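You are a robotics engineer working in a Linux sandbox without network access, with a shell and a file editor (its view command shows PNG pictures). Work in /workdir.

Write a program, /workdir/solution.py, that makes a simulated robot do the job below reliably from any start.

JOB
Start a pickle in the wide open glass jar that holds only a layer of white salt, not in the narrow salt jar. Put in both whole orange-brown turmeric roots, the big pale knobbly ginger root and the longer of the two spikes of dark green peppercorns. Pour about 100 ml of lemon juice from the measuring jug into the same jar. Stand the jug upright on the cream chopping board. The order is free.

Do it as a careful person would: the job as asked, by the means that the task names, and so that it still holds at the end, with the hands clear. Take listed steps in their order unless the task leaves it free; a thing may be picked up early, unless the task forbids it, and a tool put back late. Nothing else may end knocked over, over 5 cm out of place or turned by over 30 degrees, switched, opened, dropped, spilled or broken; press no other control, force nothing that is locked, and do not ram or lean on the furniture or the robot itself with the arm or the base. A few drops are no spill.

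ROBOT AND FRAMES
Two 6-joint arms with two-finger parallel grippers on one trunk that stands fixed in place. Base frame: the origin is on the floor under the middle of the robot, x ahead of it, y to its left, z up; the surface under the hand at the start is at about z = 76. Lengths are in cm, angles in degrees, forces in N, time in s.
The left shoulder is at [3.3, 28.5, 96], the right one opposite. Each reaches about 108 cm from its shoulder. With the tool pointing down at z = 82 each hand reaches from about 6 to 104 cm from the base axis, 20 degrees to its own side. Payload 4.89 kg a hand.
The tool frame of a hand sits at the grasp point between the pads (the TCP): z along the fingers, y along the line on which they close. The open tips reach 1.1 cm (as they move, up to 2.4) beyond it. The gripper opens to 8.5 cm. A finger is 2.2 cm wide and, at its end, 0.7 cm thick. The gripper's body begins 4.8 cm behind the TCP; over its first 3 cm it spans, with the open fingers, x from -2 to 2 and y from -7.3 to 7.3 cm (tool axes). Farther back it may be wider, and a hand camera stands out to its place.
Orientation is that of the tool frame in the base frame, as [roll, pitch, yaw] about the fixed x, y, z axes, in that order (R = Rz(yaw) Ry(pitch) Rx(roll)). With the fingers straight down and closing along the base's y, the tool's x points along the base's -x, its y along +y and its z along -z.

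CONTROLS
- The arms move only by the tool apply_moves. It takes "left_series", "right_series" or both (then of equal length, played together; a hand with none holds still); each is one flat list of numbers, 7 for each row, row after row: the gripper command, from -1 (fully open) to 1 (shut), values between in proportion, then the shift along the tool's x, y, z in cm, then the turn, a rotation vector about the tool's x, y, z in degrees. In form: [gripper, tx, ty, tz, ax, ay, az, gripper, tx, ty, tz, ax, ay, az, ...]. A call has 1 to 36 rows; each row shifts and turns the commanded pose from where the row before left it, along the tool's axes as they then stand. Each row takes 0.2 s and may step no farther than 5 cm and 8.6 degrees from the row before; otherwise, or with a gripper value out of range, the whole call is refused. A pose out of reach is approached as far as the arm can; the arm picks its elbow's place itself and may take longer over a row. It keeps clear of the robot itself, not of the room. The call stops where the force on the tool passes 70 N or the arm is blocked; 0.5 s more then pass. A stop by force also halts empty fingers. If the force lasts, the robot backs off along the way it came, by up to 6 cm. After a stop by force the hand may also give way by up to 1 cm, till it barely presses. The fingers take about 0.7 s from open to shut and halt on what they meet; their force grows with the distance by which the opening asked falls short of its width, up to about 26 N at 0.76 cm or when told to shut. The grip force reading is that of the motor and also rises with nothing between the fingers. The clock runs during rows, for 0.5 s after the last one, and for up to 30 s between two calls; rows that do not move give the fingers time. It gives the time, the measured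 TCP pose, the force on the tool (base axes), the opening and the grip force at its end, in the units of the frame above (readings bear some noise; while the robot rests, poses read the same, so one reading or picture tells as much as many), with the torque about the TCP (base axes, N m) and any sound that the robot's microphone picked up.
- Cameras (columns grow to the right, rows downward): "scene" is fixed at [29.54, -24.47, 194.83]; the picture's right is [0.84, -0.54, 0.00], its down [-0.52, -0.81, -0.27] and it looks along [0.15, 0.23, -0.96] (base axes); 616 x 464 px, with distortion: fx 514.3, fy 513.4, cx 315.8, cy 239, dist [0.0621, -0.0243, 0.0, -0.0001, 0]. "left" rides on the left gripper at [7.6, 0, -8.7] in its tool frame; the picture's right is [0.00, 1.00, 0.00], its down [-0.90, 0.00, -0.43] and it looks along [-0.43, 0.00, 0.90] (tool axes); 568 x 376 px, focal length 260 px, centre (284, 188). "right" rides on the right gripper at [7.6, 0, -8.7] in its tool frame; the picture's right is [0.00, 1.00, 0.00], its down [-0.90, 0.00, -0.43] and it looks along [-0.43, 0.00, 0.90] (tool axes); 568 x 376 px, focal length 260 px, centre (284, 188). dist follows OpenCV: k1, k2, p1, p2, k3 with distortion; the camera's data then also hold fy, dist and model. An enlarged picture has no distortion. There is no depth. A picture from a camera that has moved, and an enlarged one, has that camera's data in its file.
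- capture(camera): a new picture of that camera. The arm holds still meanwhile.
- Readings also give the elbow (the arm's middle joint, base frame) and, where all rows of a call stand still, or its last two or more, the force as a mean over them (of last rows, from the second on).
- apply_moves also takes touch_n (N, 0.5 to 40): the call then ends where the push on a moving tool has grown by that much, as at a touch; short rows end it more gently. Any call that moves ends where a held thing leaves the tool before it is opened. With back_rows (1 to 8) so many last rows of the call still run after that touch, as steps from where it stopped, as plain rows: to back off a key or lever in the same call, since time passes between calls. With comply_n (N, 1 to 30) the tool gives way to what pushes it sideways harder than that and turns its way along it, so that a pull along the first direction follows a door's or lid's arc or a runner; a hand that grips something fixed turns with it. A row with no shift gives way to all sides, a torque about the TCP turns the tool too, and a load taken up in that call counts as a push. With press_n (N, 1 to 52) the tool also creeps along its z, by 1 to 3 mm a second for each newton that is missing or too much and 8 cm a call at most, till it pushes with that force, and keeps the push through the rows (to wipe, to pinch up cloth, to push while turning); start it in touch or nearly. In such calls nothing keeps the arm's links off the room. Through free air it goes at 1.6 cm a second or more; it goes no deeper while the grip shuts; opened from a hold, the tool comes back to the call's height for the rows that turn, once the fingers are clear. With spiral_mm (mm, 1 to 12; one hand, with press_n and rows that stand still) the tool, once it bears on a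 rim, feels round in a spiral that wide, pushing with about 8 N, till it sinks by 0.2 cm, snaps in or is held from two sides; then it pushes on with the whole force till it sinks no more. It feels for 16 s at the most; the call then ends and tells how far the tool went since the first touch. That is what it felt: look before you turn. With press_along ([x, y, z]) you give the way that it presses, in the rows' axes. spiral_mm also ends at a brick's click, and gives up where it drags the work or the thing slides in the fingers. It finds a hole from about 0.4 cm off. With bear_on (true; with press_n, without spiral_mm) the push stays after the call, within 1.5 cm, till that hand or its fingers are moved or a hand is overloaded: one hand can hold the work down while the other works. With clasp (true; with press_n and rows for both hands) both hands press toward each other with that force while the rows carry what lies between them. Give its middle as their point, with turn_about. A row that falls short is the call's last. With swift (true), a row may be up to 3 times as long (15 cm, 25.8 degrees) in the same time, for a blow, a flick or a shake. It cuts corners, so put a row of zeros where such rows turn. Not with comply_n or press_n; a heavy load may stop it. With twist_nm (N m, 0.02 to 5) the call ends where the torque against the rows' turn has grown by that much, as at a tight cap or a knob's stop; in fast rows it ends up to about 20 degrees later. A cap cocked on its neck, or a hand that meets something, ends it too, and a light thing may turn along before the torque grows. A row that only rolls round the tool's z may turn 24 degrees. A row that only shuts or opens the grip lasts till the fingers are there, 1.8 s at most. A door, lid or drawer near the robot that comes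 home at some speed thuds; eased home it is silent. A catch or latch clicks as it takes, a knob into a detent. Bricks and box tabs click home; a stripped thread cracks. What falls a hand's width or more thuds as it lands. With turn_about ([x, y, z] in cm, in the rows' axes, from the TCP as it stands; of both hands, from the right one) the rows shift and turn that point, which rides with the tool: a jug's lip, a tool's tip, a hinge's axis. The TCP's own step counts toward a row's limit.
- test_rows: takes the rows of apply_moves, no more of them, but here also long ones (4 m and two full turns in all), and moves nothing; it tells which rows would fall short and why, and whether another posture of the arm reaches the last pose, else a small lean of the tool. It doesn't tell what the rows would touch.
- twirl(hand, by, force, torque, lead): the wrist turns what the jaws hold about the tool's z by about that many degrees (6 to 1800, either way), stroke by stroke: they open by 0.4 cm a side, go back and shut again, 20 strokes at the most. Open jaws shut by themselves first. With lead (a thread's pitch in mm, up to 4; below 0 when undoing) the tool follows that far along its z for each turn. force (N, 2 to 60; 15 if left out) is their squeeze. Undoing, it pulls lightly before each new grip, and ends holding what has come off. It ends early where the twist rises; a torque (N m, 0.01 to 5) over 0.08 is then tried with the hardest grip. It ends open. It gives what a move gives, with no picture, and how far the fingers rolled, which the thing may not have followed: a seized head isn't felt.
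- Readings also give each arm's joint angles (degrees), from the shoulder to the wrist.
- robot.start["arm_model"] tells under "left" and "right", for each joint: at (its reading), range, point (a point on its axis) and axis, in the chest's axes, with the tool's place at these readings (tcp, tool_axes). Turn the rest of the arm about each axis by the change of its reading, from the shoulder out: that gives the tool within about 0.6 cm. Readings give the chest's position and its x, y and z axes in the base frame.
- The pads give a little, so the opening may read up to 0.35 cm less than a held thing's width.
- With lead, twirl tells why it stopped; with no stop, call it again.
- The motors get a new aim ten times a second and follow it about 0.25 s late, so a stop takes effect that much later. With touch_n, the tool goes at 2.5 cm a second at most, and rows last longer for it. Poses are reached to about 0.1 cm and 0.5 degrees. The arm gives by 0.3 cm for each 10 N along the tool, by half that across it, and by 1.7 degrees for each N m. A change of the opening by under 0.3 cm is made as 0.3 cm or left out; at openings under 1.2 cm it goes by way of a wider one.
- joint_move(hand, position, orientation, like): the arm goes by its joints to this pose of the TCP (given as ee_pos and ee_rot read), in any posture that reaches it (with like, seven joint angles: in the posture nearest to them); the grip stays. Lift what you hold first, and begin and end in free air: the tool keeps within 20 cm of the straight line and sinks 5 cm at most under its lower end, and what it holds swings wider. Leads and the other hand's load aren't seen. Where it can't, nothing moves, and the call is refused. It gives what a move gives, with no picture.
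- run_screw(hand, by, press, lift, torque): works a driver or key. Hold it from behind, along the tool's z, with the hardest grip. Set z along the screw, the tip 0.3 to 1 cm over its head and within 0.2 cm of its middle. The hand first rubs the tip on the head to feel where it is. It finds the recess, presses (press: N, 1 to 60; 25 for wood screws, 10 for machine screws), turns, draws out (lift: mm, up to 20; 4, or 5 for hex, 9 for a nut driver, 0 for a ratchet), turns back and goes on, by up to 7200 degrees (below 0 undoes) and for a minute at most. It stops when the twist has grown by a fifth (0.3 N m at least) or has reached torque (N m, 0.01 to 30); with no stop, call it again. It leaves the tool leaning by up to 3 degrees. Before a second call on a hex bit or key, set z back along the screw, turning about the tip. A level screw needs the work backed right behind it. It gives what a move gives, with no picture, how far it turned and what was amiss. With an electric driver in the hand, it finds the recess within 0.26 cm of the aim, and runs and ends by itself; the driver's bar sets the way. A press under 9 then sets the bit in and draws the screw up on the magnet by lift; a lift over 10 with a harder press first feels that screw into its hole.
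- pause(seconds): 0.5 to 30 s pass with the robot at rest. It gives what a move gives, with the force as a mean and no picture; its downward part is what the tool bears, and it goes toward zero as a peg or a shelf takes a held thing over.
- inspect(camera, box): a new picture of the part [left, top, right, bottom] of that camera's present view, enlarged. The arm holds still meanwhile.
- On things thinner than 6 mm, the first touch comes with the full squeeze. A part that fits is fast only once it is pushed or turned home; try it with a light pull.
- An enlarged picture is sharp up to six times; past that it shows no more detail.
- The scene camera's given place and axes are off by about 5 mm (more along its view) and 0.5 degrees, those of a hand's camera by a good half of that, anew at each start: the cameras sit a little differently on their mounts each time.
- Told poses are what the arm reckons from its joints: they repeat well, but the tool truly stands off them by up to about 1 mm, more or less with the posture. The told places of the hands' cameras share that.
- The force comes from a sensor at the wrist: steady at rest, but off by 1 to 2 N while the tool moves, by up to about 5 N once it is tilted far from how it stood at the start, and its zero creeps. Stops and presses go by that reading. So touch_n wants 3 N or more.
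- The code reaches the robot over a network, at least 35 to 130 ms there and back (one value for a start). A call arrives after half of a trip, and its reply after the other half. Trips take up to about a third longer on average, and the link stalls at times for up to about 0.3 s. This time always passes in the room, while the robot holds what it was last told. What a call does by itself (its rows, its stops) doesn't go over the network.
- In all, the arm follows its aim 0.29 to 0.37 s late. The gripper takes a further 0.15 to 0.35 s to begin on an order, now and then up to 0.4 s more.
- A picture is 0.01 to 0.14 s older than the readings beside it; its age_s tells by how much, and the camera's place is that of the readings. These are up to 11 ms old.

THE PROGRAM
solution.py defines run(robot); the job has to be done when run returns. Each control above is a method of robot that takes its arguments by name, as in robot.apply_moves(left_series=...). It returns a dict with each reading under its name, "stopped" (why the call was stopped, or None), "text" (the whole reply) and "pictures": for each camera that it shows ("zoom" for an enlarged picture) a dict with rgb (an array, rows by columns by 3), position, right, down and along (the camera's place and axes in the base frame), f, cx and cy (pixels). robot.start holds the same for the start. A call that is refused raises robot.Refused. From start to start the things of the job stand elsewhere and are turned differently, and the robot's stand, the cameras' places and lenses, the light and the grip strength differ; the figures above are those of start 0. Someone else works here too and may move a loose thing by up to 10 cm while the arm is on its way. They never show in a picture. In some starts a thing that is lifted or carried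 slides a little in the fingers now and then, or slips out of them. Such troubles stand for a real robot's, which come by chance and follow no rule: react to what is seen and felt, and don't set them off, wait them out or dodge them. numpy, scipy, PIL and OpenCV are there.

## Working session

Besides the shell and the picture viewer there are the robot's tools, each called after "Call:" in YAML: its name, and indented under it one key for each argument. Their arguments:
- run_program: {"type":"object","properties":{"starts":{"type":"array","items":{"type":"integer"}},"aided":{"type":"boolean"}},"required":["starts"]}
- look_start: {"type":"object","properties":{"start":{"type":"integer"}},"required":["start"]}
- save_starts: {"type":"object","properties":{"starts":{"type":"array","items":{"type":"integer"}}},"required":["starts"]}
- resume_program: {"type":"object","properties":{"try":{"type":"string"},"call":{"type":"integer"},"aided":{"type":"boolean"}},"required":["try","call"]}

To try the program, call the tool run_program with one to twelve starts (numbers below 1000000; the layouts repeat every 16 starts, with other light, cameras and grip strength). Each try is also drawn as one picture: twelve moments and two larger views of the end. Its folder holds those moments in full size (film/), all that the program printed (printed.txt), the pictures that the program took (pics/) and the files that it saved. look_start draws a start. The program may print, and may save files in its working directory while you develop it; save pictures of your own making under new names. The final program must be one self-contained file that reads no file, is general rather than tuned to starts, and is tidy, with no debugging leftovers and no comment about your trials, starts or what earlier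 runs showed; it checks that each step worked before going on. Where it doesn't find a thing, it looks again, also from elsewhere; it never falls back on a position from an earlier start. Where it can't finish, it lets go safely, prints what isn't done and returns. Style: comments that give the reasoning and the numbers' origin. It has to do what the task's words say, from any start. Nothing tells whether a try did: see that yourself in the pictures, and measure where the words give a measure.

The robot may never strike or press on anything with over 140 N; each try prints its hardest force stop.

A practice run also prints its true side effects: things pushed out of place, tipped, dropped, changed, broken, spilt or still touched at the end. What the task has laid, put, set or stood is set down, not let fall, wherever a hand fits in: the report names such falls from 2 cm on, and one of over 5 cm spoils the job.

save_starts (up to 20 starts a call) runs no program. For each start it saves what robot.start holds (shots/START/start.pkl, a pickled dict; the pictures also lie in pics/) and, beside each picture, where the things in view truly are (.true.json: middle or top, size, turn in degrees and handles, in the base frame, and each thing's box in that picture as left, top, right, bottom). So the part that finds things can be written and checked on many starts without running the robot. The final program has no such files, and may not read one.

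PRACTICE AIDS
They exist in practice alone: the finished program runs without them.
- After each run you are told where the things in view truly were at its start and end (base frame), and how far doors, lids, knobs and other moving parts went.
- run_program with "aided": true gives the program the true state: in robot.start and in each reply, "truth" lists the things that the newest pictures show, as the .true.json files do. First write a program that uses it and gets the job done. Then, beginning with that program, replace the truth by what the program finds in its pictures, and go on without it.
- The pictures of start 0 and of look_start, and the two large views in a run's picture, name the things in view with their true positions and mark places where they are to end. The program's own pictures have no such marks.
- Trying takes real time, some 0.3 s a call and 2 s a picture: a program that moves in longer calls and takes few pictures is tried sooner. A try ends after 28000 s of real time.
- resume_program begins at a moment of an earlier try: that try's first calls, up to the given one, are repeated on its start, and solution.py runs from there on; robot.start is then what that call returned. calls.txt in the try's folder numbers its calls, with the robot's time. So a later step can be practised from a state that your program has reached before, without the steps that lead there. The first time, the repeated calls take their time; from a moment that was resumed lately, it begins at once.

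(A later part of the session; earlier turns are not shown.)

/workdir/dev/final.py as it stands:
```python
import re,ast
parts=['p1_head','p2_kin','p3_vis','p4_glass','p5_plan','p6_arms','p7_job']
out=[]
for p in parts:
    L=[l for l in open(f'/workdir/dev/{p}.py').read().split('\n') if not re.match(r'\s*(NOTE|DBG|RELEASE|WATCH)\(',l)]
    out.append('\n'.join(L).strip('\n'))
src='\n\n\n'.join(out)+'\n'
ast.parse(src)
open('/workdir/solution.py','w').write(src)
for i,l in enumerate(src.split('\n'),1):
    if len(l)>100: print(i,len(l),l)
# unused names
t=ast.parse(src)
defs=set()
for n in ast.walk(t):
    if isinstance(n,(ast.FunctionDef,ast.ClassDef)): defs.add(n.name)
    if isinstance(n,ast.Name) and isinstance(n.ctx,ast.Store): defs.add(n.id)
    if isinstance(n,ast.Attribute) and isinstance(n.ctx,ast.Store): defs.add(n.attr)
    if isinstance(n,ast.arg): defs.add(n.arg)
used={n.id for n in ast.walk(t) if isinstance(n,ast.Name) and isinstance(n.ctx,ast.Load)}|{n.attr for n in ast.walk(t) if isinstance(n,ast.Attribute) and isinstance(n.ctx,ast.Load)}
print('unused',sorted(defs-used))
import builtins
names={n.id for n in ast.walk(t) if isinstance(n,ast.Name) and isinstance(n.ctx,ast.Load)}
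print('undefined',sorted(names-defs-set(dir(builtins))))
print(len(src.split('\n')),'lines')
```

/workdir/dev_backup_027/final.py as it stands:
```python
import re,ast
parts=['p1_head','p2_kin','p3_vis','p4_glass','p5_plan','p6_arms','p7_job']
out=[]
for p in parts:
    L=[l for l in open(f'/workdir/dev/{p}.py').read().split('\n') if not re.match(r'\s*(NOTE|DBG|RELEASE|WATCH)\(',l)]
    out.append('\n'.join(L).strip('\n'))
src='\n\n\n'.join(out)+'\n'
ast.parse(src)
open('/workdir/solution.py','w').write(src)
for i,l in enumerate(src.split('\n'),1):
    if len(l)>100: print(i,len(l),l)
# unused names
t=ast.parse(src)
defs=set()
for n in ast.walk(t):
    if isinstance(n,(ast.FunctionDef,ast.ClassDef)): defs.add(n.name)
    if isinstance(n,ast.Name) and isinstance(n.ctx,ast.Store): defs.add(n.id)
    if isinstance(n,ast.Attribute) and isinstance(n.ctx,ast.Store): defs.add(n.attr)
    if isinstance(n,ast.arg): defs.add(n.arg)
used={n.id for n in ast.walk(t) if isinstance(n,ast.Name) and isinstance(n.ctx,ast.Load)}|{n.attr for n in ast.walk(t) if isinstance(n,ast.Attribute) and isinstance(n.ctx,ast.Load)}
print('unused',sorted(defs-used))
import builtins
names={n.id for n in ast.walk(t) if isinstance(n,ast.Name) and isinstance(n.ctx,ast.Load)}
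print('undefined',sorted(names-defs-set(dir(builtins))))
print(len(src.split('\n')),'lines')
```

```bash
cd /workdir && python3 dev/final.py && cmp solution.py dev/final_058.py; wc solution.py && sed -n 1,420p solution.py
```

```text
unused ['_', 'run']
undefined ['Rotation', 'cv2', 'dataclass', 'least_squares', 'np', 'product', 'trouble']
1625 lines
 1624  9691 77008 solution.py
"""Start a pickle: roots and pepper spike into the wide jar, 100 ml of juice after them,
then the jug onto the chopping board.

Lengths are in cm, angles in degrees. One arm works while the other is parked. The scene
camera tells roughly where things are; the working hand's camera measures each of them
again just before it is touched, since it may have been moved in the meantime.
"""
from dataclasses import dataclass
from itertools import product

import cv2
import numpy as np
from scipy.optimize import least_squares
from scipy.spatial.transform import Rotation

# ------------------------------------------------------------------ sizes of the things
# Measured on side views of the things. Heights count from a thing's own foot.

TABLE = 76.0
BOARD_TOP = TABLE + 0.8
BOARD_SIZE = (27.4, 14.7)
JAR_RADIUS, JAR_MOUTH, JAR_RIM = 6.05, 5.05, TABLE + 15.2   # outside, inside the neck, top
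JUG_FLOOR, JUG_RIM, JUG_RADIUS = 0.3, 11.5, 4.8
JUG_LIP, JUG_HANDLE = 5.6, 8.2      # from the axis to the spout's tip and the handle's back
THICKNESS = {"turmeric": 1.7, "spike": 1.2, "ginger": 2.9}

WANTED_ML = 100.0


class Trouble(Exception):
    """A step did not work; the text says what was seen or felt."""


# ------------------------------------------------------------------------------- poses
# A pose is [x, y, z, lean x, lean y, yaw]. The yaw is the heading of the tool's -x (away
# from its camera) with the fingers down; the lean then swings the fingers toward that
# level direction. Such poses interpolate linearly, and a held jug stays upright at lean 0.

UP = np.array([0.0, 0.0, 1.0])
FINGERS_DOWN = np.diag([-1.0, 1.0, -1.0])


def heading(angle):
    return np.stack([np.cos(np.radians(angle)), np.sin(np.radians(angle))], -1)


def bearing(vector):
    return np.degrees(np.arctan2(vector[1], vector[0]))


def wrap(angle):
    return (angle + 180.0) % 360.0 - 180.0


def apart(a, b):
    return np.linalg.norm(np.asarray(a)[..., :2] - np.asarray(b)[..., :2], axis=-1)


def make_pose(xy, z, yaw, lean=(0.0, 0.0)):
    return np.array([xy[0], xy[1], z, lean[0], lean[1], yaw], float)


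def raised(pose, by):
    return pose + [0, 0, by, 0, 0, 0]


def alike(a, b, cm, degrees):
    turned = max(apart(a[3:], b[3:]), abs(wrap(a[5] - b[5])))
    return np.linalg.norm(a[:3] - b[:3]) < cm and turned < degrees


def at_height(xy, z):
    return np.concatenate([xy, np.broadcast_to(z, np.shape(xy)[:-1])[..., None]], -1)


def axes_of(poses):
    """The tool's axes, as columns, for one pose or many."""
    zero = np.zeros_like(poses[..., 5])
    lean = Rotation.from_rotvec(np.stack([poses[..., 4], -poses[..., 3], zero], -1), degrees=True)
    yaw = Rotation.from_rotvec(np.stack([zero, zero, poses[..., 5]], -1), degrees=True)
    return (lean * yaw).as_matrix() @ FINGERS_DOWN


def pose_from(position, axes):
    z = axes[:, 2]
    lean = z[:2] / max(np.hypot(*z[:2]), 1e-9) * np.degrees(np.arccos(np.clip(-z[2], -1, 1)))
    back = Rotation.from_rotvec([-lean[1], lean[0], 0], degrees=True).apply(-axes[:, 0])
    return make_pose(position, position[2], bearing(back), lean)


def to_base(poses, points):
    """Points given in the tool's frame, in the base frame."""
    return points @ np.swapaxes(axes_of(poses), -1, -2) + poses[..., None, :3]


def to_tool(pose, points):
    return (points - pose[:3]) @ axes_of(pose)


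def along_path(waypoints, step, turn, eased=False):
    """Poses from the first waypoint to the last, at most step cm and turn degrees apart."""
    waypoints = np.array(waypoints)
    waypoints[:, 5] = np.unwrap(waypoints[:, 5], period=360)
    change = np.diff(waypoints, axis=0)
    turned = np.linalg.norm(change[:, 3:5], axis=1) + np.abs(change[:, 5])
    cost = np.maximum(np.linalg.norm(change[:, :3], axis=1) / step, turned / turn) + 1e-6
    marks = np.concatenate([[0], np.cumsum(cost)])
    ramp = np.array([0.1, 0.3, 0.5, 0.7, 0.9] if eased else [])     # a second up to speed
    cruise = np.ones(max(int(np.ceil(marks[-1] - 2 * ramp.sum())), 1))
    done = np.cumsum(np.concatenate([[0], ramp, cruise, ramp[::-1]]))
    return np.stack([np.interp(done / done[-1] * marks[-1], marks, w) for w in waypoints.T], 1)


# ---------------------------------------------------------------------- reach and room
# Link lengths and joint ranges are those of robot.start["arm_model"]. The left arm is the
# mirror image of the right one.

HANDS = ("left", "right")
SHOULDER = {"left": np.array([6.0, 42.0, 96.0]), "right": np.array([6.0, -42.0, 96.0])}
UPPER_ARM, FOREARM, WRIST_SIDE, WRIST_LINK, HAND_LENGTH = 42.5, 39.2, 13.4, 10.0, 24.2
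# The ranges less a margin, which also keeps off the stretched elbow and the straight wrist.
JOINT_LOW = np.array([-100, -70, 8, -55, 12, -170])
JOINT_HIGH = np.array([120, 100, 155, 262, 168, 170])
PARKED = {"left": make_pose((36, 62), 118, 0), "right": make_pose((36, -62), 118, 0)}
LINK_RADIUS = 6.0


def solve_arm(hand, poses):
    """Joint angles (NaN out of reach) and points along the arm, from the shoulder out."""
    mirror = np.array([1, -1 if hand == "left" else 1, 1])
    axes = axes_of(poses)
    x, z = axes[..., 0] * mirror, axes[..., 2] * mirror
    wrist = (poses[:, :3] - SHOULDER[hand]) * mirror - HAND_LENGTH * z

    def dot(a, b):
        return np.sum(a * b, -1)

    with np.errstate(invalid="ignore"):
        q1 = np.arctan2(wrist[:, 1], wrist[:, 0]) - np.arcsin(WRIST_SIDE / apart(wrist, [0, 0]))
        out = at_height(heading(np.degrees(q1)), 0.0)
        side = np.cross(UP, out)
        pitch = np.arctan2(-dot(z, out), -z[:, 2])
        link = out * np.cos(pitch)[:, None] - UP * np.sin(pitch)[:, None]
        end = wrist - WRIST_LINK * link - WRIST_SIDE * side
        q3 = np.arccos((dot(end, end) - UPPER_ARM ** 2 - FOREARM ** 2) / (2 * UPPER_ARM * FOREARM))
    q2 = (np.arctan2(dot(end, out), end[:, 2])
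          - np.arctan2(FOREARM * np.sin(q3), UPPER_ARM + FOREARM * np.cos(q3)))
    q5 = np.arccos(np.clip(dot(z, side), -1, 1))
    q6 = np.arctan2(dot(np.cross(x, link), z), -dot(link, x))
    elbow = UPPER_ARM * (out * np.sin(q2)[:, None] + UP * np.cos(q2)[:, None])
    points = [elbow * k + WRIST_SIDE * side for k in np.linspace(0, 1, 5)]
    points += [elbow + (end - elbow) * k for k in np.linspace(0, 1, 5)]
    points += [end + WRIST_SIDE * side, wrist]
    return (np.degrees(np.stack([q1, q2, q3, q2 + q3 - pitch, q5, q6], 1)),
            np.stack(points, 1) * mirror + SHOULDER[hand])


def joint_slack(joints):
    """Degrees left to the nearest limit, pose by pose; negative out of reach."""
    return np.nan_to_num(np.minimum(joints - JOINT_LOW, JOINT_HIGH - joints).min(1), nan=-90.0)


def slack(hand, *poses):
    return joint_slack(solve_arm(hand, np.array(poses))[0]).min()


def first_in_reach(hand, poses):
    """The first of some poses at which the elbow is still well bent."""
    return poses[np.argmax(np.nan_to_num(solve_arm(hand, poses)[0][:, 2]) > JOINT_LOW[2] + 12)]


def leaning_out(hand, pose):
    """The pose with the fingers leant ever farther away from the shoulder, which adds reach."""
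    outward = heading(bearing(pose[:3] - SHOULDER[hand]))
    return pose + np.arange(0, 55, 5)[:, None] * [0, 0, 0, *outward, 0]


def fingertip(gap):
    """How far the tips reach beyond the TCP: they swing forward as they close."""
    return np.interp(gap, [2.0, 3.5, 5.5, 8.5], [2.4, 2.3, 2.0, 1.1])


def hand_points(gap):
    """Points on the gripper's outline in the tool frame (measured with the other camera)."""
    half, tip = gap / 2, fingertip(gap)
    corners = np.array([[1.1, half + 0.7, tip], [1.1, half + 1.4, tip - 0.8],
                        [1.2, half + 1.4, tip - 4.0], [1.4, half + 3.1, tip - 4.9],
                        [1.2, 6.3 + 0.2 * half, tip - 9.3]])
    finger = np.concatenate([np.linspace(a, b, 4) for a, b in zip(corners, corners[1:])])
    rings = [at_height(3.9 * heading(np.arange(0, 360, 45)), z) for z in (-10, -14, -18)]
    boxes = [[x, y, z] for y in (-1.7, 1.7)
             for x, z in ((-5.6, -8.3), (-5.6, -12.3), (6.3, -9.3), (8.8, -8.2), (10, -10.6))]
    palm = [[x, y, -4.8] for x in (-2, 2) for y in (-2, 0, 2)]
    return np.concatenate([finger * [i, j, 1] for i in (-1, 1) for j in (-1, 1)]
                          + rings + [boxes, palm])


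def room(hand, poses, carried, obstacles):
    """Pose by pose, the least distance of the arm and of what it carries (points in the
    tool frame) from the obstacles (upright cylinders: x, y, radius, top) and the robot."""
    links = np.nan_to_num(solve_arm(hand, poses)[1])
    moving = to_base(poses, carried)
    points = np.concatenate([moving, links[:, 7:]], 1)
    radius = np.repeat([0.0, LINK_RADIUS], [moving.shape[1], links.shape[1] - 7])
    least = links[:, 7:, 2].min(1) - LINK_RADIUS - TABLE - 3     # low things lie about
    for x, y, size, top in obstacles:
        aside, above = apart(points, [x, y]) - size, points[..., 2] - top
        distance = np.where((aside > 0) & (above > 0), np.hypot(aside, above),
                            np.maximum(aside, above))
        least = np.minimum(least, (distance - radius).min(1))
    other = HANDS[hand == "left"]
    idle = np.concatenate([solve_arm(other, PARKED[other][None])[1][0],
                           to_base(PARKED[other], np.outer([0, -8, -16], UP))])
    to_idle = np.linalg.norm(points[:, ::3, None] - idle, axis=-1).min((1, 2)) - 2 * LINK_RADIUS
    to_own = np.linalg.norm(moving[:, ::2, None] - links[:, None, :10], axis=-1).min((1, 2))
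    to_trunk = moving[..., 0].min(1) - 12.0
    return np.min([least, to_idle, to_own - LINK_RADIUS, to_trunk], axis=0)


def find_route(hand, start, goal, carried, obstacles, upright=False, not_over=None):
    """Waypoints of a free way from start to goal, or None.

    A short way may be straight. A long one goes up till all that is carried is higher than
    the jar, wherever that now stands, and if need be higher still or round the side. The
    wrist turns whichever way its range allows.
    """
    cruise = JAR_RIM + 3 + start[2] - to_base(start, carried)[:, 2].min()
    detours = [distance * heading(bearing(goal - start) + angle)
               for distance in (8, 16, 26) for angle in (90, -90, 45, -45, 135, -135)]
    turn = wrap(goal[5] - start[5])
    heights = [TABLE] * int(apart(start, goal) < 12) + [cruise, cruise + 7, cruise + 14]

    def lifted(pose, height):
        top = raised(pose, max(height - pose[2], 0))
        choices = np.linspace(top, pose, 12) if upright else leaning_out(hand, top)
        return first_in_reach(hand, choices)

    for detour, height, spin in product([(0, 0), *detours], heights,
                                        (turn, turn - np.copysign(360, turn))):
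        end = np.append(goal[:5], start[5] + spin)
        middle = (start + end) / 2 + [*detour, 0, 0, 0, 0]
        between = (start, middle, end) if height > TABLE else (middle,)
        route = [start, *(lifted(pose, height) for pose in between), end]
        poses = along_path(route, 2.5, 8.0)
        joints = solve_arm(hand, poses)[0]
        spare = joint_slack(joints)
        if spare.min() < min(0, spare[0]) or not np.abs(np.diff(joints, axis=0)).max() < 25:
            continue
        free = room(hand, poses, carried, obstacles)
        if free[-1] < 0.3:
            return None
        if not_over is not None:
            free = np.minimum(free, apart(poses, not_over) - JUG_RADIUS)
        # 3 cm of room on the way; near or above the ends no more than they have themselves.
        near = [f - 0.3 + 0.15 * apart(poses, p) for f, p in ((free[0], start), (free[-1], end))]
        if np.all(free >= np.minimum(3.0, np.minimum(*near))):
            return route
    return None


# ------------------------------------------------------------------------------ seeing

YELLOW, RED, LIGHT = 0, 1, 2


class View:
    """A picture as three tints: log G/B (yellow), log R/G (red) and log G (light).

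    The tints count from white. The cloth's red checks serve as the reference, which takes
    out the light and the camera's colour cast: they are 0.42 redder than white, 0.04 less
    yellow and 0.65 darker. What is out of sight or behind the fingers reads NaN.
    """

    def __init__(self, picture, hidden=()):
        self.camera = picture
        self.position = np.asarray(picture["position"], float)
        self.rgb = picture["rgb"].astype(np.float32)
        red, green, blue = cv2.split(np.log(cv2.GaussianBlur(self.rgb, (0, 0), 0.7) + 4))
        self.tints = np.dstack([green - blue, red - green, green])
        pinkness = red - 2 * green + blue
        checks = (pinkness > 0.27) & (pinkness < 0.8) & (green > 3.2)
        if checks.mean() > 0.01:
            self.tints -= np.median(self.tints[checks], axis=0) - np.float32([-0.04, 0.42, -0.65])
        blind = np.zeros(green.shape, np.uint8)
        for points in hidden:
            cv2.fillConvexPoly(blind, cv2.convexHull(self.pixels(points).astype(np.int32)), 1)
        self.tints[blind > 0] = np.nan

    def pixels(self, points):
        camera, offset = self.camera, points - self.position
        depth = np.maximum(offset @ camera["along"], 0.5)
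        x, y = offset @ camera["right"] / depth, offset @ camera["down"] / depth
        if camera.get("dist") is not None:
            k1, k2, p1, p2, k3 = camera["dist"]
            r2 = np.minimum(x * x + y * y, 1.5)
            k = 1 + r2 * (k1 + r2 * (k2 + r2 * k3))
            x, y = (x * k + 2 * p1 * x * y + p2 * (r2 + 2 * x * x),
                    y * k + 2 * p2 * x * y + p1 * (r2 + 2 * y * y))
        return np.stack([camera["f"] * x + camera["cx"],
                         camera.get("fy", camera["f"]) * y + camera["cy"]], -1)

    def sample(self, points):
        """The tints at a two-dimensional array of points."""
        where = (self.pixels(points) - 0.5).astype(np.float32)
        return cv2.remap(self.tints, where, None, cv2.INTER_LINEAR, borderValue=(np.nan,) * 3)

    def slide(self, xy, z_from, z_to):
        """Where the line of sight through a point passes another height."""
        eye = self.position
        return eye[:2] + (xy - eye[:2]) * (eye[2] - z_to) / (eye[2] - z_from)


class Chart:
    """A view redrawn as seen from straight above, true to scale at one height."""

    def __init__(self, view, z, centre, half, cell):
        steps = np.arange(-half, half + cell / 2, cell)
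        self.xy = np.stack(np.meshgrid(steps, steps, indexing="ij"), -1) + centre[:2]
        self.cell = cell
        self.yellow, self.red, self.light = cv2.split(view.sample(at_height(self.xy, z)))
        self.seen = np.isfinite(self.light)
        self.checks = (self.red - self.yellow > 0.27) & (self.red - self.yellow < 0.8)

    def disc(self, diameter):
        size = 2 * max(round(diameter / self.cell / 2), 1) + 1
        return cv2.getStructuringElement(cv2.MORPH_ELLIPSE, (size, size))

    def morph(self, mask, operation, diameter):
        return cv2.morphologyEx(mask.astype(np.uint8), operation, self.disc(diameter)) > 0

    def dip(self, values, width):
        """How far values lie under their surroundings, in patches up to a width."""
        values = np.where(self.seen, values, np.float32(-9))
        return cv2.morphologyEx(values, cv2.MORPH_BLACKHAT, self.disc(width)) * self.seen

    def blobs(self, mask, smallest, largest):
        """The connected patches of a mask whose area in cm^2 lies in a range."""
        count, labels, stats, _ = cv2.connectedComponentsWithStats(mask.astype(np.uint8))
        return [labels == i for i in range(1, count)
                if smallest < stats[i, cv2.CC_STAT_AREA] * self.cell ** 2 < largest]

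    def halo(self, blob, width):
        return self.morph(blob, cv2.MORPH_DILATE, 2 * width) & ~blob


def correlate(values, kernel):
    return cv2.filter2D(np.float32(values), -1, kernel, borderType=cv2.BORDER_CONSTANT)


@dataclass
class Board:
    centre: np.ndarray
    yaw: float

    def covers(self, xy, margin=0.0):
        local = (xy - self.centre) @ heading(np.array([self.yaw, self.yaw + 90])).T
        return np.all(np.abs(local) < np.array(BOARD_SIZE) / 2 + margin, axis=-1)


@dataclass
class Solid:
    """A root or the spike, lying: its area as seen from above and what it lies on."""
    kind: str
    points: np.ndarray
    thick: np.ndarray       # which of the points belong to the body, not to a thin shoot
    floor: float
    neighbours: np.ndarray  # points of the roots close by

    @property
    def centre(self):
        return self.points.mean(0)


def find_board(view, centre, half):
    """Match a pale rectangle with cloth round it. Hidden parts count neither way, and what
    they leave open is settled in favour of the place given."""
    chart = Chart(view, BOARD_TOP, centre, half + 17, 0.25)
    pale = (chart.red < 0.1) & (chart.red > -0.2) & (chart.light > -0.8) & (chart.yellow < 0.36)
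    pale &= (chart.yellow > 0.07) | chart.morph(pale, cv2.MORPH_OPEN, 6.0)
    vote = pale.astype(np.float32) - chart.checks
    steps = np.arange(-17, 17.1, chart.cell)
    grid = np.stack(np.meshgrid(steps, steps, indexing="ij"), -1)

    def match(yaw):
        board = Board(np.zeros(2), yaw)
        inside, out_to = board.covers(grid), board.covers(grid, 1.5)
        score = correlate(vote, (2.0 * inside - out_to) / inside.sum())
        score -= 0.02 * apart(chart.xy, centre) / half
        return score.max(), yaw, np.argmax(score)

    rough = max(map(match, range(0, 180, 6)))[1]
    score, yaw, index = max(map(match, range(rough - 4, rough + 5)))
    return Board(chart.xy.reshape(-1, 2)[index], yaw) if score > 0.4 else None


# Area in cm^2 and length in cm. The short spike is 4 cm long, the wanted one 9 cm.
SOLID_SIZE = {"turmeric": (3.5, 14, 3.5, 7.5), "spike": (3.5, 17, 6.3, 12),
              "ginger": (22, 58, 8.5, 14)}


def coloured(chart, kind, on_board):
    """Where a chart has the colour of a kind. The board is as yellow as ginger, but greener."""
    yellow, red, light = chart.yellow, chart.red, chart.light
    if kind == "turmeric":
        mask = (yellow > 0.33) & (red > 0.17)
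    elif kind == "spike":
        mask = (chart.dip(light - yellow, 2.6) > 0.5) & (red < 0.14) & (yellow > 0.08)
    else:
        mask = (yellow > 0.11) & (yellow < 0.45) & (red < 0.2) & (~on_board | (red > 0.06))
    # Nothing is as yellow as a lemon, but its shaded edge passes for any of the three.
    mask &= ~chart.morph(chart.morph(yellow > 1.0, cv2.MORPH_OPEN, 2.0), cv2.MORPH_DILATE, 3.0)
    return chart.morph(chart.morph(mask, cv2.MORPH_CLOSE, 0.4), cv2.MORPH_OPEN, 0.4)


def find_solids(view, kind, centre, half, board):
    """The things of a kind that lie on the cloth or the board, nearest to centre first."""
    height = TABLE + THICKNESS[kind] / 2
    chart = Chart(view, height, centre, half + 6, 0.08 if half < 30 else 0.2)
    on_board = board.covers(view.slide(chart.xy, height, BOARD_TOP), 0.3)
    mask = coloured(chart, kind, on_board)
```

```bash
cd /workdir && sed -n 420,900p solution.py
```

```text
    mask = coloured(chart, kind, on_board)
    roots = coloured(chart, "turmeric", on_board) | coloured(chart, "ginger", on_board)
    roots = chart.morph(roots, cv2.MORPH_OPEN, 0.8)
    smallest, largest, shortest, longest = SOLID_SIZE[kind]
    if half > 20:       # from afar, thin ends blur into the cloth
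        smallest, shortest = 0.6 * smallest, 0.75 * shortest
    found = []
    for blob in chart.blobs(mask, smallest, largest):
        points = chart.xy[blob]
        length = 2 * cv2.minEnclosingCircle(points.astype(np.float32))[1]
        # Pickles, slices in dishes and the floor have like colours, but no cloth round them.
        around = chart.halo(blob, 2.0)
        on_table = np.mean((chart.checks | on_board)[around]) > 0.3
        if shortest < length < longest and on_table and chart.seen[chart.halo(blob, 0.3)].all():
            floor = BOARD_TOP if np.mean(on_board[blob]) > 0.4 else TABLE
            thick = chart.morph(blob, cv2.MORPH_OPEN, 0.65 * THICKNESS[kind])[blob]
            neighbours = chart.xy[roots & chart.halo(chart.morph(blob, cv2.MORPH_DILATE, 0.6), 3.5)]
            points = view.slide(points, height, height + floor - TABLE)
            found.append(Solid(kind, points, thick, floor, neighbours[::4]))
    return sorted(found, key=lambda solid: apart(solid.centre, centre))


def newly_in_jar(before, after, kind, jar):
    """The area in cm^2 on the jar's floor that has darkened and now has a kind's colour."""
    old, new = (Chart(view, TABLE + 2.5, jar, 9, 0.08) for view in (before, after))
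    arrived = coloured(new, kind, np.False_) & (old.light - new.light > 0.25)
    if kind == "turmeric":      # behind the glass of the neck it is pale, but still adds orange
        oranger = (new.yellow - old.yellow > 0.15) & (new.red - old.red > 0.12)
        arrived |= new.morph(oranger, cv2.MORPH_OPEN, 0.3)
    return np.sum(arrived & (apart(new.xy, jar) < JAR_RADIUS + 0.5)) * new.cell ** 2


def find_juice(view, centre, half):
    """Rough places of the jug, from the pale yellow disc in it (lemons are far yellower)."""
    chart = Chart(view, TABLE + 5, centre, half + 6, 0.25)
    mask = (chart.yellow > 0.3) & (chart.yellow < 0.65) & (chart.red < 0.15) & (chart.light > -0.6)
    blobs = chart.blobs(chart.morph(mask, cv2.MORPH_OPEN, 3.0), 20, 110)
    return [chart.xy[blob].mean(0) for blob in sorted(blobs, key=np.sum, reverse=True)]


def find_salt(view, centre, half, board):
    """Rough places of jars with salt, the widest white patch first."""
    chart = Chart(view, TABLE + 1, centre, half + 6, 0.25)
    white = (np.abs(chart.red) < 0.09) & (np.abs(chart.yellow) < 0.08) & (chart.light > -0.6)
    white &= ~board.covers(chart.xy, 1.0)
    solid = chart.morph(chart.morph(white, cv2.MORPH_CLOSE, 0.6), cv2.MORPH_OPEN, 4.0)
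    blobs = [blob for blob in chart.blobs(solid, 20, 120)
             if np.mean(chart.checks[chart.halo(blob, 3.0)]) > 0.15]
    return [chart.xy[blob].mean(0) for blob in sorted(blobs, key=np.sum, reverse=True)]


def find_salt_jars(view, centre, board):
    """Those close to a place, as cylinders to keep off. Salt is grainy, a white lid is not."""
    return [(*place, 5.0, TABLE + 12.5) for place in find_salt(view, centre, 12, board)
            if np.nanstd(Chart(view, TABLE + 1, place, 1.5, 0.08).light) > 0.1]


def find_pickle_jars(view, centre, half):
    """Tall bystanders, by their orange lid or yellow filling, as cylinders to keep off."""
    chart = Chart(view, TABLE + 11, centre, half + 10, 0.25)
    mask = chart.morph(chart.morph(chart.yellow > 0.7, cv2.MORPH_CLOSE, 1.0), cv2.MORPH_OPEN, 3.0)
    cylinders = []
    for blob in chart.blobs(mask, 25, 400):
        middle, radius = cv2.minEnclosingCircle(chart.xy[blob].astype(np.float32))
        cylinders.append((*middle, radius + 1.0, TABLE + (21 if radius > 5.5 else 15)))
    return cylinders


# ---------------------------------------------------------------------- seeing the glass
# Glass hardly shows, but a rim is a thin dark line, clearest in the red channel, in which
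# the cloth's pattern is faint.

JAR_RING, JUG_RING = 5.1, 4.68      # radii of those lines
JAR_SHOULDER, SHOULDER_RING = TABLE + 10.8, 6.0     # a like line, where the jar begins to narrow
# Shares of the jar's rim: from above more than half shows, from the side a third, and a
# third is also what an arc of another rim can cover.
PLAIN_RIM, FAINT_RIM = 0.38, 0.25
AROUND = np.arange(-180, 180, 4.0)
OUTWARD = at_height(heading(AROUND), 0.0)


def jug_outline(angle):
    """The radius of the jug's rim by the angle from its spout."""
    return JUG_RING * (1 + 0.205 * np.exp(-(wrap(angle) / 17.5) ** 2))


def juice_radius(level):
    """The jug's inside is a cone; this one agrees with all five marks on its side."""
    return 3.88 + 0.052 * level


ML_PER_CM3 = 0.95       # of that cone, gauged against known amounts of juice


def juice_volume(level):
    cone = np.pi * (juice_radius(level) ** 3 - juice_radius(JUG_FLOOR) ** 3) / (3 * 0.052)
    return ML_PER_CM3 * cone


def jug_axes(spout, tilt=0.0):
    """The jug's own axes: x toward the spout, z up along it."""
    return Rotation.from_euler("yz", [tilt, spout], degrees=True).as_matrix()


@dataclass
class Jug:
    foot: np.ndarray        # the middle of its underside
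    axes: np.ndarray
    level: float = None     # of the juice, if measured

    def at(self, points):
        return self.foot + np.asarray(points) @ self.axes.T


def line_votes(chart):
    return np.minimum(chart.dip(chart.red + chart.light, 0.6) / 0.3, 1)


def find_rings(view, rings, near, half, scales=(1.0,)):
    """The common axis of some dark rings (height, radius, weight) and the scale at which
    they fit best, or None. Parts of them may be hidden.

    Votes just inside and outside a ring count against it, so grainy salt scores nothing.
    """
    scores = 0.0
    for z, radius, weight in rings:
        chart = Chart(view, z, near, half + 7, 0.07)
        steps = np.arange(-100, 101) * chart.cell
        off = np.abs(np.hypot(*np.meshgrid(steps, steps)) - radius * np.reshape(scales, (-1, 1, 1)))
        on, beside = (band / band.sum((1, 2), keepdims=True)
                      for band in (off < 0.12, (off > 0.3) & (off < 0.6)))
        votes, in_sight = line_votes(chart), np.maximum(correlate(chart.seen, on.mean(0)), 0.6)
        scores += weight / in_sight * [correlate(votes, kernel) for kernel in on - beside]
    scores *= apart(chart.xy, near) < half
    scale, row, column = np.unravel_index(np.argmax(scores), scores.shape)
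    return (chart.xy[row, column], scales[scale]) if scores.max() > 0.15 else None


def trace(view, points, outward, reach, edge=False):
    """Search across a curve for a dark line or, with edge, for where the yellow ends.

    Returns the points found and how clear each is (0 where the search is out of sight).
    """
    steps = np.arange(-reach - 0.3, reach + 0.3, 0.02)
    across = points[:, None] + steps[:, None] * outward[:, None]
    tints = cv2.blur(view.sample(across), (3, 1))
    if edge:
        response = (tints[:, 10:-20] - tints[:, 20:-10])[..., YELLOW]
    else:
        red = cv2.blur(tints[..., RED] + tints[..., LIGHT], (7, 1))
        response = np.minimum(red[:, :-30], red[:, 30:]) - red[:, 15:-15]
    response = np.nan_to_num(response)
    return across[np.arange(len(points)), response.argmax(1) + 15], response.max(1)


def find_jar(view, near, half):
    """The likeliest rim of the wide jar as (x, y, radius), and the share of it that shows.

    No other rim here is as wide and high, but from a hand's camera the jar's own shoulder
    looks just as wide, so the two are sought together. The radius is left free, since a
    camera that sits too high or too low makes it seem to differ.
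    """
    rings = [(JAR_RIM, JAR_RING, 2 / 3), (JAR_SHOULDER, SHOULDER_RING, 1 / 3)]
    found = find_rings(view, rings, near, half, np.linspace(0.94, 1.06, 9))
    if found is None:
        return None, 0.0
    ring = first = np.append(found[0], found[1] * JAR_RING)

    def misfit(p, points):
        return np.append(apart(points, p) - p[2], p[2] - first[2])

    for reach in (0.3, 0.15):
        curve = at_height(ring[:2], JAR_RIM) + ring[2] * OUTWARD
        points, clear = trace(view, curve, OUTWARD, reach)
        fit = least_squares(misfit, ring, args=(points[clear > 0.08],), loss="cauchy", f_scale=0.05)
        ring = fit.x
    if abs(ring[2] - JAR_RING) > 0.35:
        return None, 0.0
    in_sight = max(np.isfinite(view.sample(curve[None])).mean(), 0.7)
    return ring, np.sum(np.abs(fit.fun) < 0.08) / len(AROUND) / in_sight


def camera_error(looks):
    """How far a hand's camera sits off its told place, in the tool frame.

    Each look is (tool axes, told place, rim as found). From whichever side, the rim is
    truly in one place and of its known size. The mount is good to about 0.5 cm.
    """
    def misfit(p):
        off = [0.1 * p[:3]]
        for axes, told, ring in looks:
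            eye = told + axes @ p[:3]
            scale = (eye[2] - JAR_RIM) / (told[2] - JAR_RIM)
            off.append(eye[:2] + scale * (ring[:2] - told[:2]) - p[3:])
            off.append([2 * (scale * ring[2] - JAR_RING)])
        return np.concatenate(off)

    return least_squares(misfit, [0, 0, 0, *looks[0][2][:2]]).x[:3]


def find_jug(view, near, half, floor):
    """The standing jug, or None. Its spout is where the rim leaves the ring; opposite to that
    the handle shows as two dark edges 2 cm apart and a dark bend 7.6 cm from the axis."""
    found = find_rings(view, [(floor + JUG_RIM, JUG_RING, 1.0)], near, half)
    if found is None:
        return None
    centre = found[0]
    chart = Chart(view, floor + JUG_RIM, centre, 10, 0.07)
    votes = cv2.GaussianBlur(line_votes(chart), (0, 0), 1.5)
    shifts = np.array(list(product(np.arange(-0.3, 0.35, 0.1), repeat=2)))
    bend = list(product([-7.6], np.linspace(-0.8, 0.8, 12), [JUG_RIM - 1.3]))
    edges = list(product(np.linspace(-7.4, -5.3, 8), (-1.0, 1.0), [JUG_RIM - 1.1]))
    model = np.concatenate([jug_outline(AROUND)[:, None] * OUTWARD + JUG_RIM * UP, bend, edges])

    def match(spout):
        points = Jug(at_height(centre, floor), jug_axes(spout)).at(model)
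        seen_at = view.slide(points[:, :2], points[:, 2:], floor + JUG_RIM) + shifts[:, None]
        cells = np.round((seen_at - chart.xy[0, 0]) / chart.cell).astype(int)
        scores = votes[tuple(np.clip(cells, 0, len(votes) - 1).T)].sum(0)
        return scores.max(), spout, np.argmax(scores)

    _, spout, shift = max(map(match, range(-180, 180, 2)))
    return measure_jug(view, Jug(at_height(centre + shifts[shift], floor), jug_axes(spout)))


def measure_jug(view, guess):
    """Fit a standing jug's place, turn and filling to its rim and the juice's edge, or None.

    Only the part of the edge that is seen through the mouth counts, as the wall bends the
    light. The unknowns are the jug's shift, its turn and the juice's level. The turn is held
    near the guess: over a dark stripe of the cloth the spout alone can mislead by 10 degrees.
    """
    def moved(p):
        return Jug(guess.foot + p[:3], jug_axes(p[3]) @ guess.axes, p[4])

    def from_axis(jug, points, level):
        """Where the points are seen at a level of the jug, in its own frame."""
        seen_at = view.slide(points[:, :2], points[:, 2:], jug.foot[2] + level)
        return (seen_at - jug.foot[:2]) @ jug.axes[:2, :2]

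    def trace_juice(jug, level, reach):
        ring = jug.at(level * UP) + juice_radius(level) * OUTWARD
        points, clear = trace(view, ring, OUTWARD, reach, edge=True)
        return points, clear * (apart(from_axis(jug, ring, JUG_RIM), [0, 0]) < JUG_RING - 0.5)

    def misfit(p, rim, edge):
        rim, edge = from_axis(moved(p), rim, JUG_RIM), from_axis(moved(p), edge, p[4])
        off = np.concatenate([apart(rim, [0, 0]) - jug_outline(bearing(rim.T)),
                              apart(edge, [0, 0]) - juice_radius(p[4])])
        return np.append(np.arctan(off / 0.1), p[:4] / [2, 2, 0.3, 2])      # strays count little

    p = np.zeros(5)
    p[4] = max(np.arange(0.6, 10.6, 0.2), key=lambda level: trace_juice(guess, level, 0.1)[1].sum())
    for reach in (0.4, 0.4, 0.2):
        jug = moved(p)
        outline = jug.at(jug_outline(AROUND)[:, None] * OUTWARD + JUG_RIM * UP)
        rim, rim_clear = trace(view, outline, OUTWARD @ jug.axes.T, reach)
        edge, edge_clear = trace_juice(jug, p[4], reach)
        rim, edge = rim[rim_clear > 0.15], edge[edge_clear > 0.12]
        fit = least_squares(misfit, p, args=(rim, edge))
        p = fit.x
    close = np.abs(fit.fun[:-4]) < 0.7
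    if close[:len(rim)].sum() < 25 or close[len(rim):].sum() < 10:
        return None
    return moved(p * [1, 1, 0, 1, 1])       # a change in height is the camera's error


# ---------------------------------------------------------------------------- planning

JAR_LOOK = 13.0     # from the rim: as near as shows the whole jar


def look_pose(hand, point, yaw, distance):
    """The tool pointing at a point from a distance: the camera then has it over the fingers."""
    poses = leaning_out(hand, make_pose(point, point[2], yaw))
    poses[:, :3] -= distance * axes_of(poses)[:, :, 2]
    return first_in_reach(hand, poses)


def jar_look(hand, jar, yaw):
    return look_pose(hand, at_height(jar, JAR_RIM), yaw, JAR_LOOK)


# Leaning, the hand reaches nearer or farther: along the thing, or a little across it. That
# lifts one fingertip by a sixth of the gap, which would roll the wide ginger over.
PICK_LEANS = np.array([(0, 0), (20, 0), (-25, 0), (0, 10), (0, -10)])


def pinches(solid):
    """Ways to pinch a lying thing from above, as (cost, place, yaw, lean, width), best first.

    The pads should meet it opposite each other, across its body: pressed between thin tips
    it pops out. Its width should change little just beside them. Long things are taken by
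    an end, so that they can hang. The open fingers should not come down on a neighbour.
    """
    pad, beside, overhang, found = 22, 4, 6, []          # in strips of 1 mm
    for yaw in range(-180, 180, 10):
        frame = heading(np.array([yaw, yaw + 90]))
        ahead, across = ((solid.points - solid.centre) @ frame.T).T
        others = (solid.neighbours - solid.centre) @ frame.T
        strip = np.round((ahead - ahead.min()) * 10).astype(int) + beside + overhang
        sides = np.full((4, strip.max() + beside + 1), -9.0)
        for row, (sign, part) in enumerate(product((1, -1), (slice(None), solid.thick))):
            np.maximum.at(sides[row], strip[part], sign * across[part])
        for first in range(beside, sides.shape[1] - pad - beside + 1, 2):
            under = sides[:, first:first + pad]
            left, body_left, right, body_right = under.max(1)
            width, body = left + right, body_left + body_right
            if width > 6 or body < 0:
                continue
            tail = (first - beside - overhang) / 10
            middle = ahead.min() + tail + pad / 20
            a, b = (np.flatnonzero(side > side.max() - 0.12) for side in under[::2])
            skew = max(a[0] - b[-1], b[0] - a[-1], 0) / 10 / width
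            wider = sides[::2, first - beside:first + pad + beside].max(1).sum() - width
            cost = 3 * skew + 2 * wider + 0.6 * body + 1.8 * min(width - body, 1.2)
            if solid.kind == "turmeric":
                # Beside its shoot, not across it: the shoot's tip is too thin to hold by.
                cost += 1.3 * (width + abs(middle)) + 3 * max(width - 2.0, 0)
            else:
                # What sticks out behind the pads could catch on them as the thing is let go.
                cost += 0.6 * abs(tail - (1.0 if solid.kind == "spike" else 0.0))
                cost += 0.7 * max(np.ptp(across) - 2.0, 0)
            place = [middle, (left - right) / 2]
            cost += 10 * np.any(np.all(np.abs(others - place) < [1.5, width / 2 + 3.2], axis=1))
            for lean in PICK_LEANS[:3] if solid.kind == "ginger" else PICK_LEANS:
                # Leant, only the pads' rear corners are low enough; they slip off a tapering end.
                on_end = max(-np.sign(lean[0]) * middle, 0) if solid.kind == "turmeric" else 0
                found.append((cost + np.abs(lean) @ [0.02, 0.06] + 2 * on_end,
                              solid.centre + place @ frame, yaw, lean @ frame, width))
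    return sorted(found, key=lambda pinch: pinch[0])


@dataclass
class Load:
    """What a hand holds: its points in the tool frame and the width between the pads."""
    points: np.ndarray
    width: float

    def with_hand(self, opened=0.0):
        return np.concatenate([hand_points(self.width + opened), self.points])


LET_GO = 1.6    # opening added to drop a thing; more would keep the knuckles out of the jar


def lowerings(load):
    """Ways to lower a load into the jar, as (cost, lean, TCP from the rim's middle at yaw 0).

    The ginger and the spike are as long as the mouth is wide, so the hand leans back till
    they hang. Only the fingers fit in; they go as deep as 0.8 cm of room to the glass allows.
    """
    shifts = np.array(list(product(np.arange(-6, 2.1, 0.4), np.arange(-3, 3.1, 0.4))))
    found = []
    for lean in (0, 15, 30, 45, 60, 70):
        pose = make_pose((0, 0), 0, 0, (-lean, 0))
        thing, hand = to_base(pose, load.points), to_base(pose, hand_points(load.width + LET_GO))
        play = JAR_MOUTH - apart(thing, -shifts[:, None]).max(1)
        radius = apart(hand, -shifts[:, None])
        over_glass = (radius > JAR_MOUTH - 0.8) & (radius < JAR_RADIUS + 1.0)
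        height = np.where(over_glass, 0.8 - hand[:, 2], -np.inf).max(1)
        height = np.maximum(height, TABLE + 5 - JAR_RIM - thing[:, 2].min())   # over the rest
        cost = 3 * np.maximum(1.9 - play, 0) + 0.3 * (height + thing[:, 2].min()) + 0.005 * lean
        best = np.argmin(cost)
        if play[best] > 0.5:
            found.append((cost[best], lean, np.append(shifts[best], height[best])))
    return sorted(found, key=lambda way: way[0])


def lowering_poses(load, jar, lean, offset, yaw):
    """The pose with the load 3 cm over the rim, and the one at which it is let go."""
    place = jar + offset[:2] @ heading(np.array([yaw, yaw + 90]))
    low = make_pose(place, JAR_RIM + offset[2], yaw, -lean * heading(yaw))
    return raised(low, JAR_RIM + 3 - to_base(low, load.with_hand())[:, 2].min()), low


def plan_lowering(hand, load, jar, obstacles):
    """The best (cost, lean, offset, yaw) that the arm reaches with room to spare, or None."""
    found = []
    for (cost, lean, offset), yaw in product(lowerings(load), range(-180, 180, 15)):
        poses = np.array([jar_look(hand, jar, yaw), *lowering_poses(load, jar, lean, offset, yaw)])
        spare = slack(hand, *poses)
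        if spare > 2 and room(hand, poses, load.with_hand(), obstacles).min() > 2.5:
            found.append((cost + 0.06 * max(20 - spare, 0), lean, offset, yaw))
    return min(found, key=lambda way: way[0], default=None)


@dataclass
class Pick:
    hand: str
    hover: np.ndarray
    grasp: np.ndarray
    opening: float
    load: Load


def plan_picks(solid, ways, poses_now, obstacles, looks):
    """Picks by some pinches that are within reach and free, the best first. A thing looks a bit
    different from each side, so staying near where a hand is counts more with each look."""
    outline = cv2.convexHull(solid.points.astype(np.float32))[:, 0]
    body = np.concatenate([at_height(outline, solid.floor + share * THICKNESS[solid.kind])
                           for share in (0.2, 0.8)])
    found = []
    for (cost, place, yaw, lean, width), hand in product(ways, HANDS):
        opening = min(max(width + 3.0, 4.5), 8.5)
        grasp = make_pose(place, 0, yaw, lean)
        grasp[:3] -= (fingertip(width) - 0.6) * at_height(axes_of(grasp)[:2, 2], 0.0)
        grasp[2] = solid.floor + 0.1 - to_base(grasp, hand_points(min(width, 3.0)))[:, 2].min()
        hover = look_pose(hand, grasp[:3], yaw, 9.0)
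        spare = slack(hand, hover, grasp)
        if spare < 1:
            continue
        free = room(hand, np.linspace(hover, grasp, 4), hand_points(opening), obstacles).min()
        now = poses_now[hand]
        cost += (0.03 * max(15 - spare, 0) + 0.4 * max(3.5 - free, 0)
                 + looks * min(0.05 * apart(now, hover) + 0.01 * abs(wrap(now[5] - yaw)), 0.5))
        if free > 0.8:
            load = Load(to_tool(grasp, body), width)
            found.append((cost, Pick(hand, hover, grasp, opening, load)))
    return [pick for _, pick in sorted(found, key=lambda entry: entry[0])]


JUG_GAP, JUG_OPENING = 3.95, 6.5
ABOVE_HOLD = 7.0        # from there the open fingers are 2.5 cm over the rim
LIP = np.array([JUG_LIP, 0, JUG_RIM])


def holds(jug):
    """Poses of the hand in the jug's own frame, with the camera on either side.

    Pinched across its handle, the full jug would pivot between the pads. So the hand comes
    from above and clamps the handle's back and the wall behind it, which are 4 cm apart. It
    goes deep, to have pad to spare if the jug slides, but keeps its tips out of the juice.
    The fingers lean with the cone-shaped wall, or the jug would sag by that angle.
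    """
    height = max(9.1, jug.level + fingertip(JUG_GAP) + 0.3)
    return [make_pose((-6.25, 0), height, yaw, lean=(3.5, 0)) for yaw in (90, -90)]


def hand_on(jug, hold):
    return pose_from(jug.at(hold[:3]), jug.axes @ axes_of(hold))


def jug_in(pose, hold):
    axes = axes_of(pose) @ axes_of(hold).T
    return Jug(pose[:3] - axes @ hold[:3], axes)


def jug_load(hold):
    rings = [radius * OUTWARD[::6] + z * UP
             for radius, z in ((4.1, 0), (4.35, 4), (4.6, 8), (JUG_RADIUS, JUG_RIM))]
    return Load(to_tool(hold, np.concatenate([*rings, [LIP, [-JUG_HANDLE, 0, 2]]])), JUG_GAP)


def contents(tilt, head):
    """The millilitres in the tilted jug when their surface stands head cm over the lip."""
    level = np.arange(JUG_FLOOR, JUG_RIM, 0.05)[:, None] + 0.025
    radius, angle = juice_radius(level), np.radians(tilt)
    shore = JUG_LIP + ((level - JUG_RIM) * np.cos(angle) - head) / np.sin(angle)
    wet = np.arccos(np.clip(shore / radius, -1, 1))
    return ML_PER_CM3 * np.sum(radius ** 2 * (wet - np.sin(2 * wet) / 2), axis=0) * 0.05


def poured_by(tilts, millilitres):
    """What runs out in rows of 0.2 s at some tilts. The spout is a V-notch weir; its
    constant, in ml/s at a head of 1 cm, was gauged by the fall of the level in the jug."""
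    heads, left = np.arange(0, 4, 0.1), millilitres
    for tilt in tilts:
        left -= 0.2 * 21.0 * np.interp(left, contents(tilt, heads), heads) ** 2.5
    return millilitres - left


def pour_tilts(millilitres, amount):
    """Tilts, row by row, that pour an amount: from 5 degrees before the juice reaches the
    lip, on to a peak and back.

    The jug sits in the fingers to about a degree, which is worth 11 ml if the flow is left
    to die down. A small amount is therefore a brief dip, in which it is worth half of that.
    """
    steep = np.arange(89.0, 5.0, -1.0)
    dry = np.interp(millilitres, contents(steep, 0.0), steep) - 5
```

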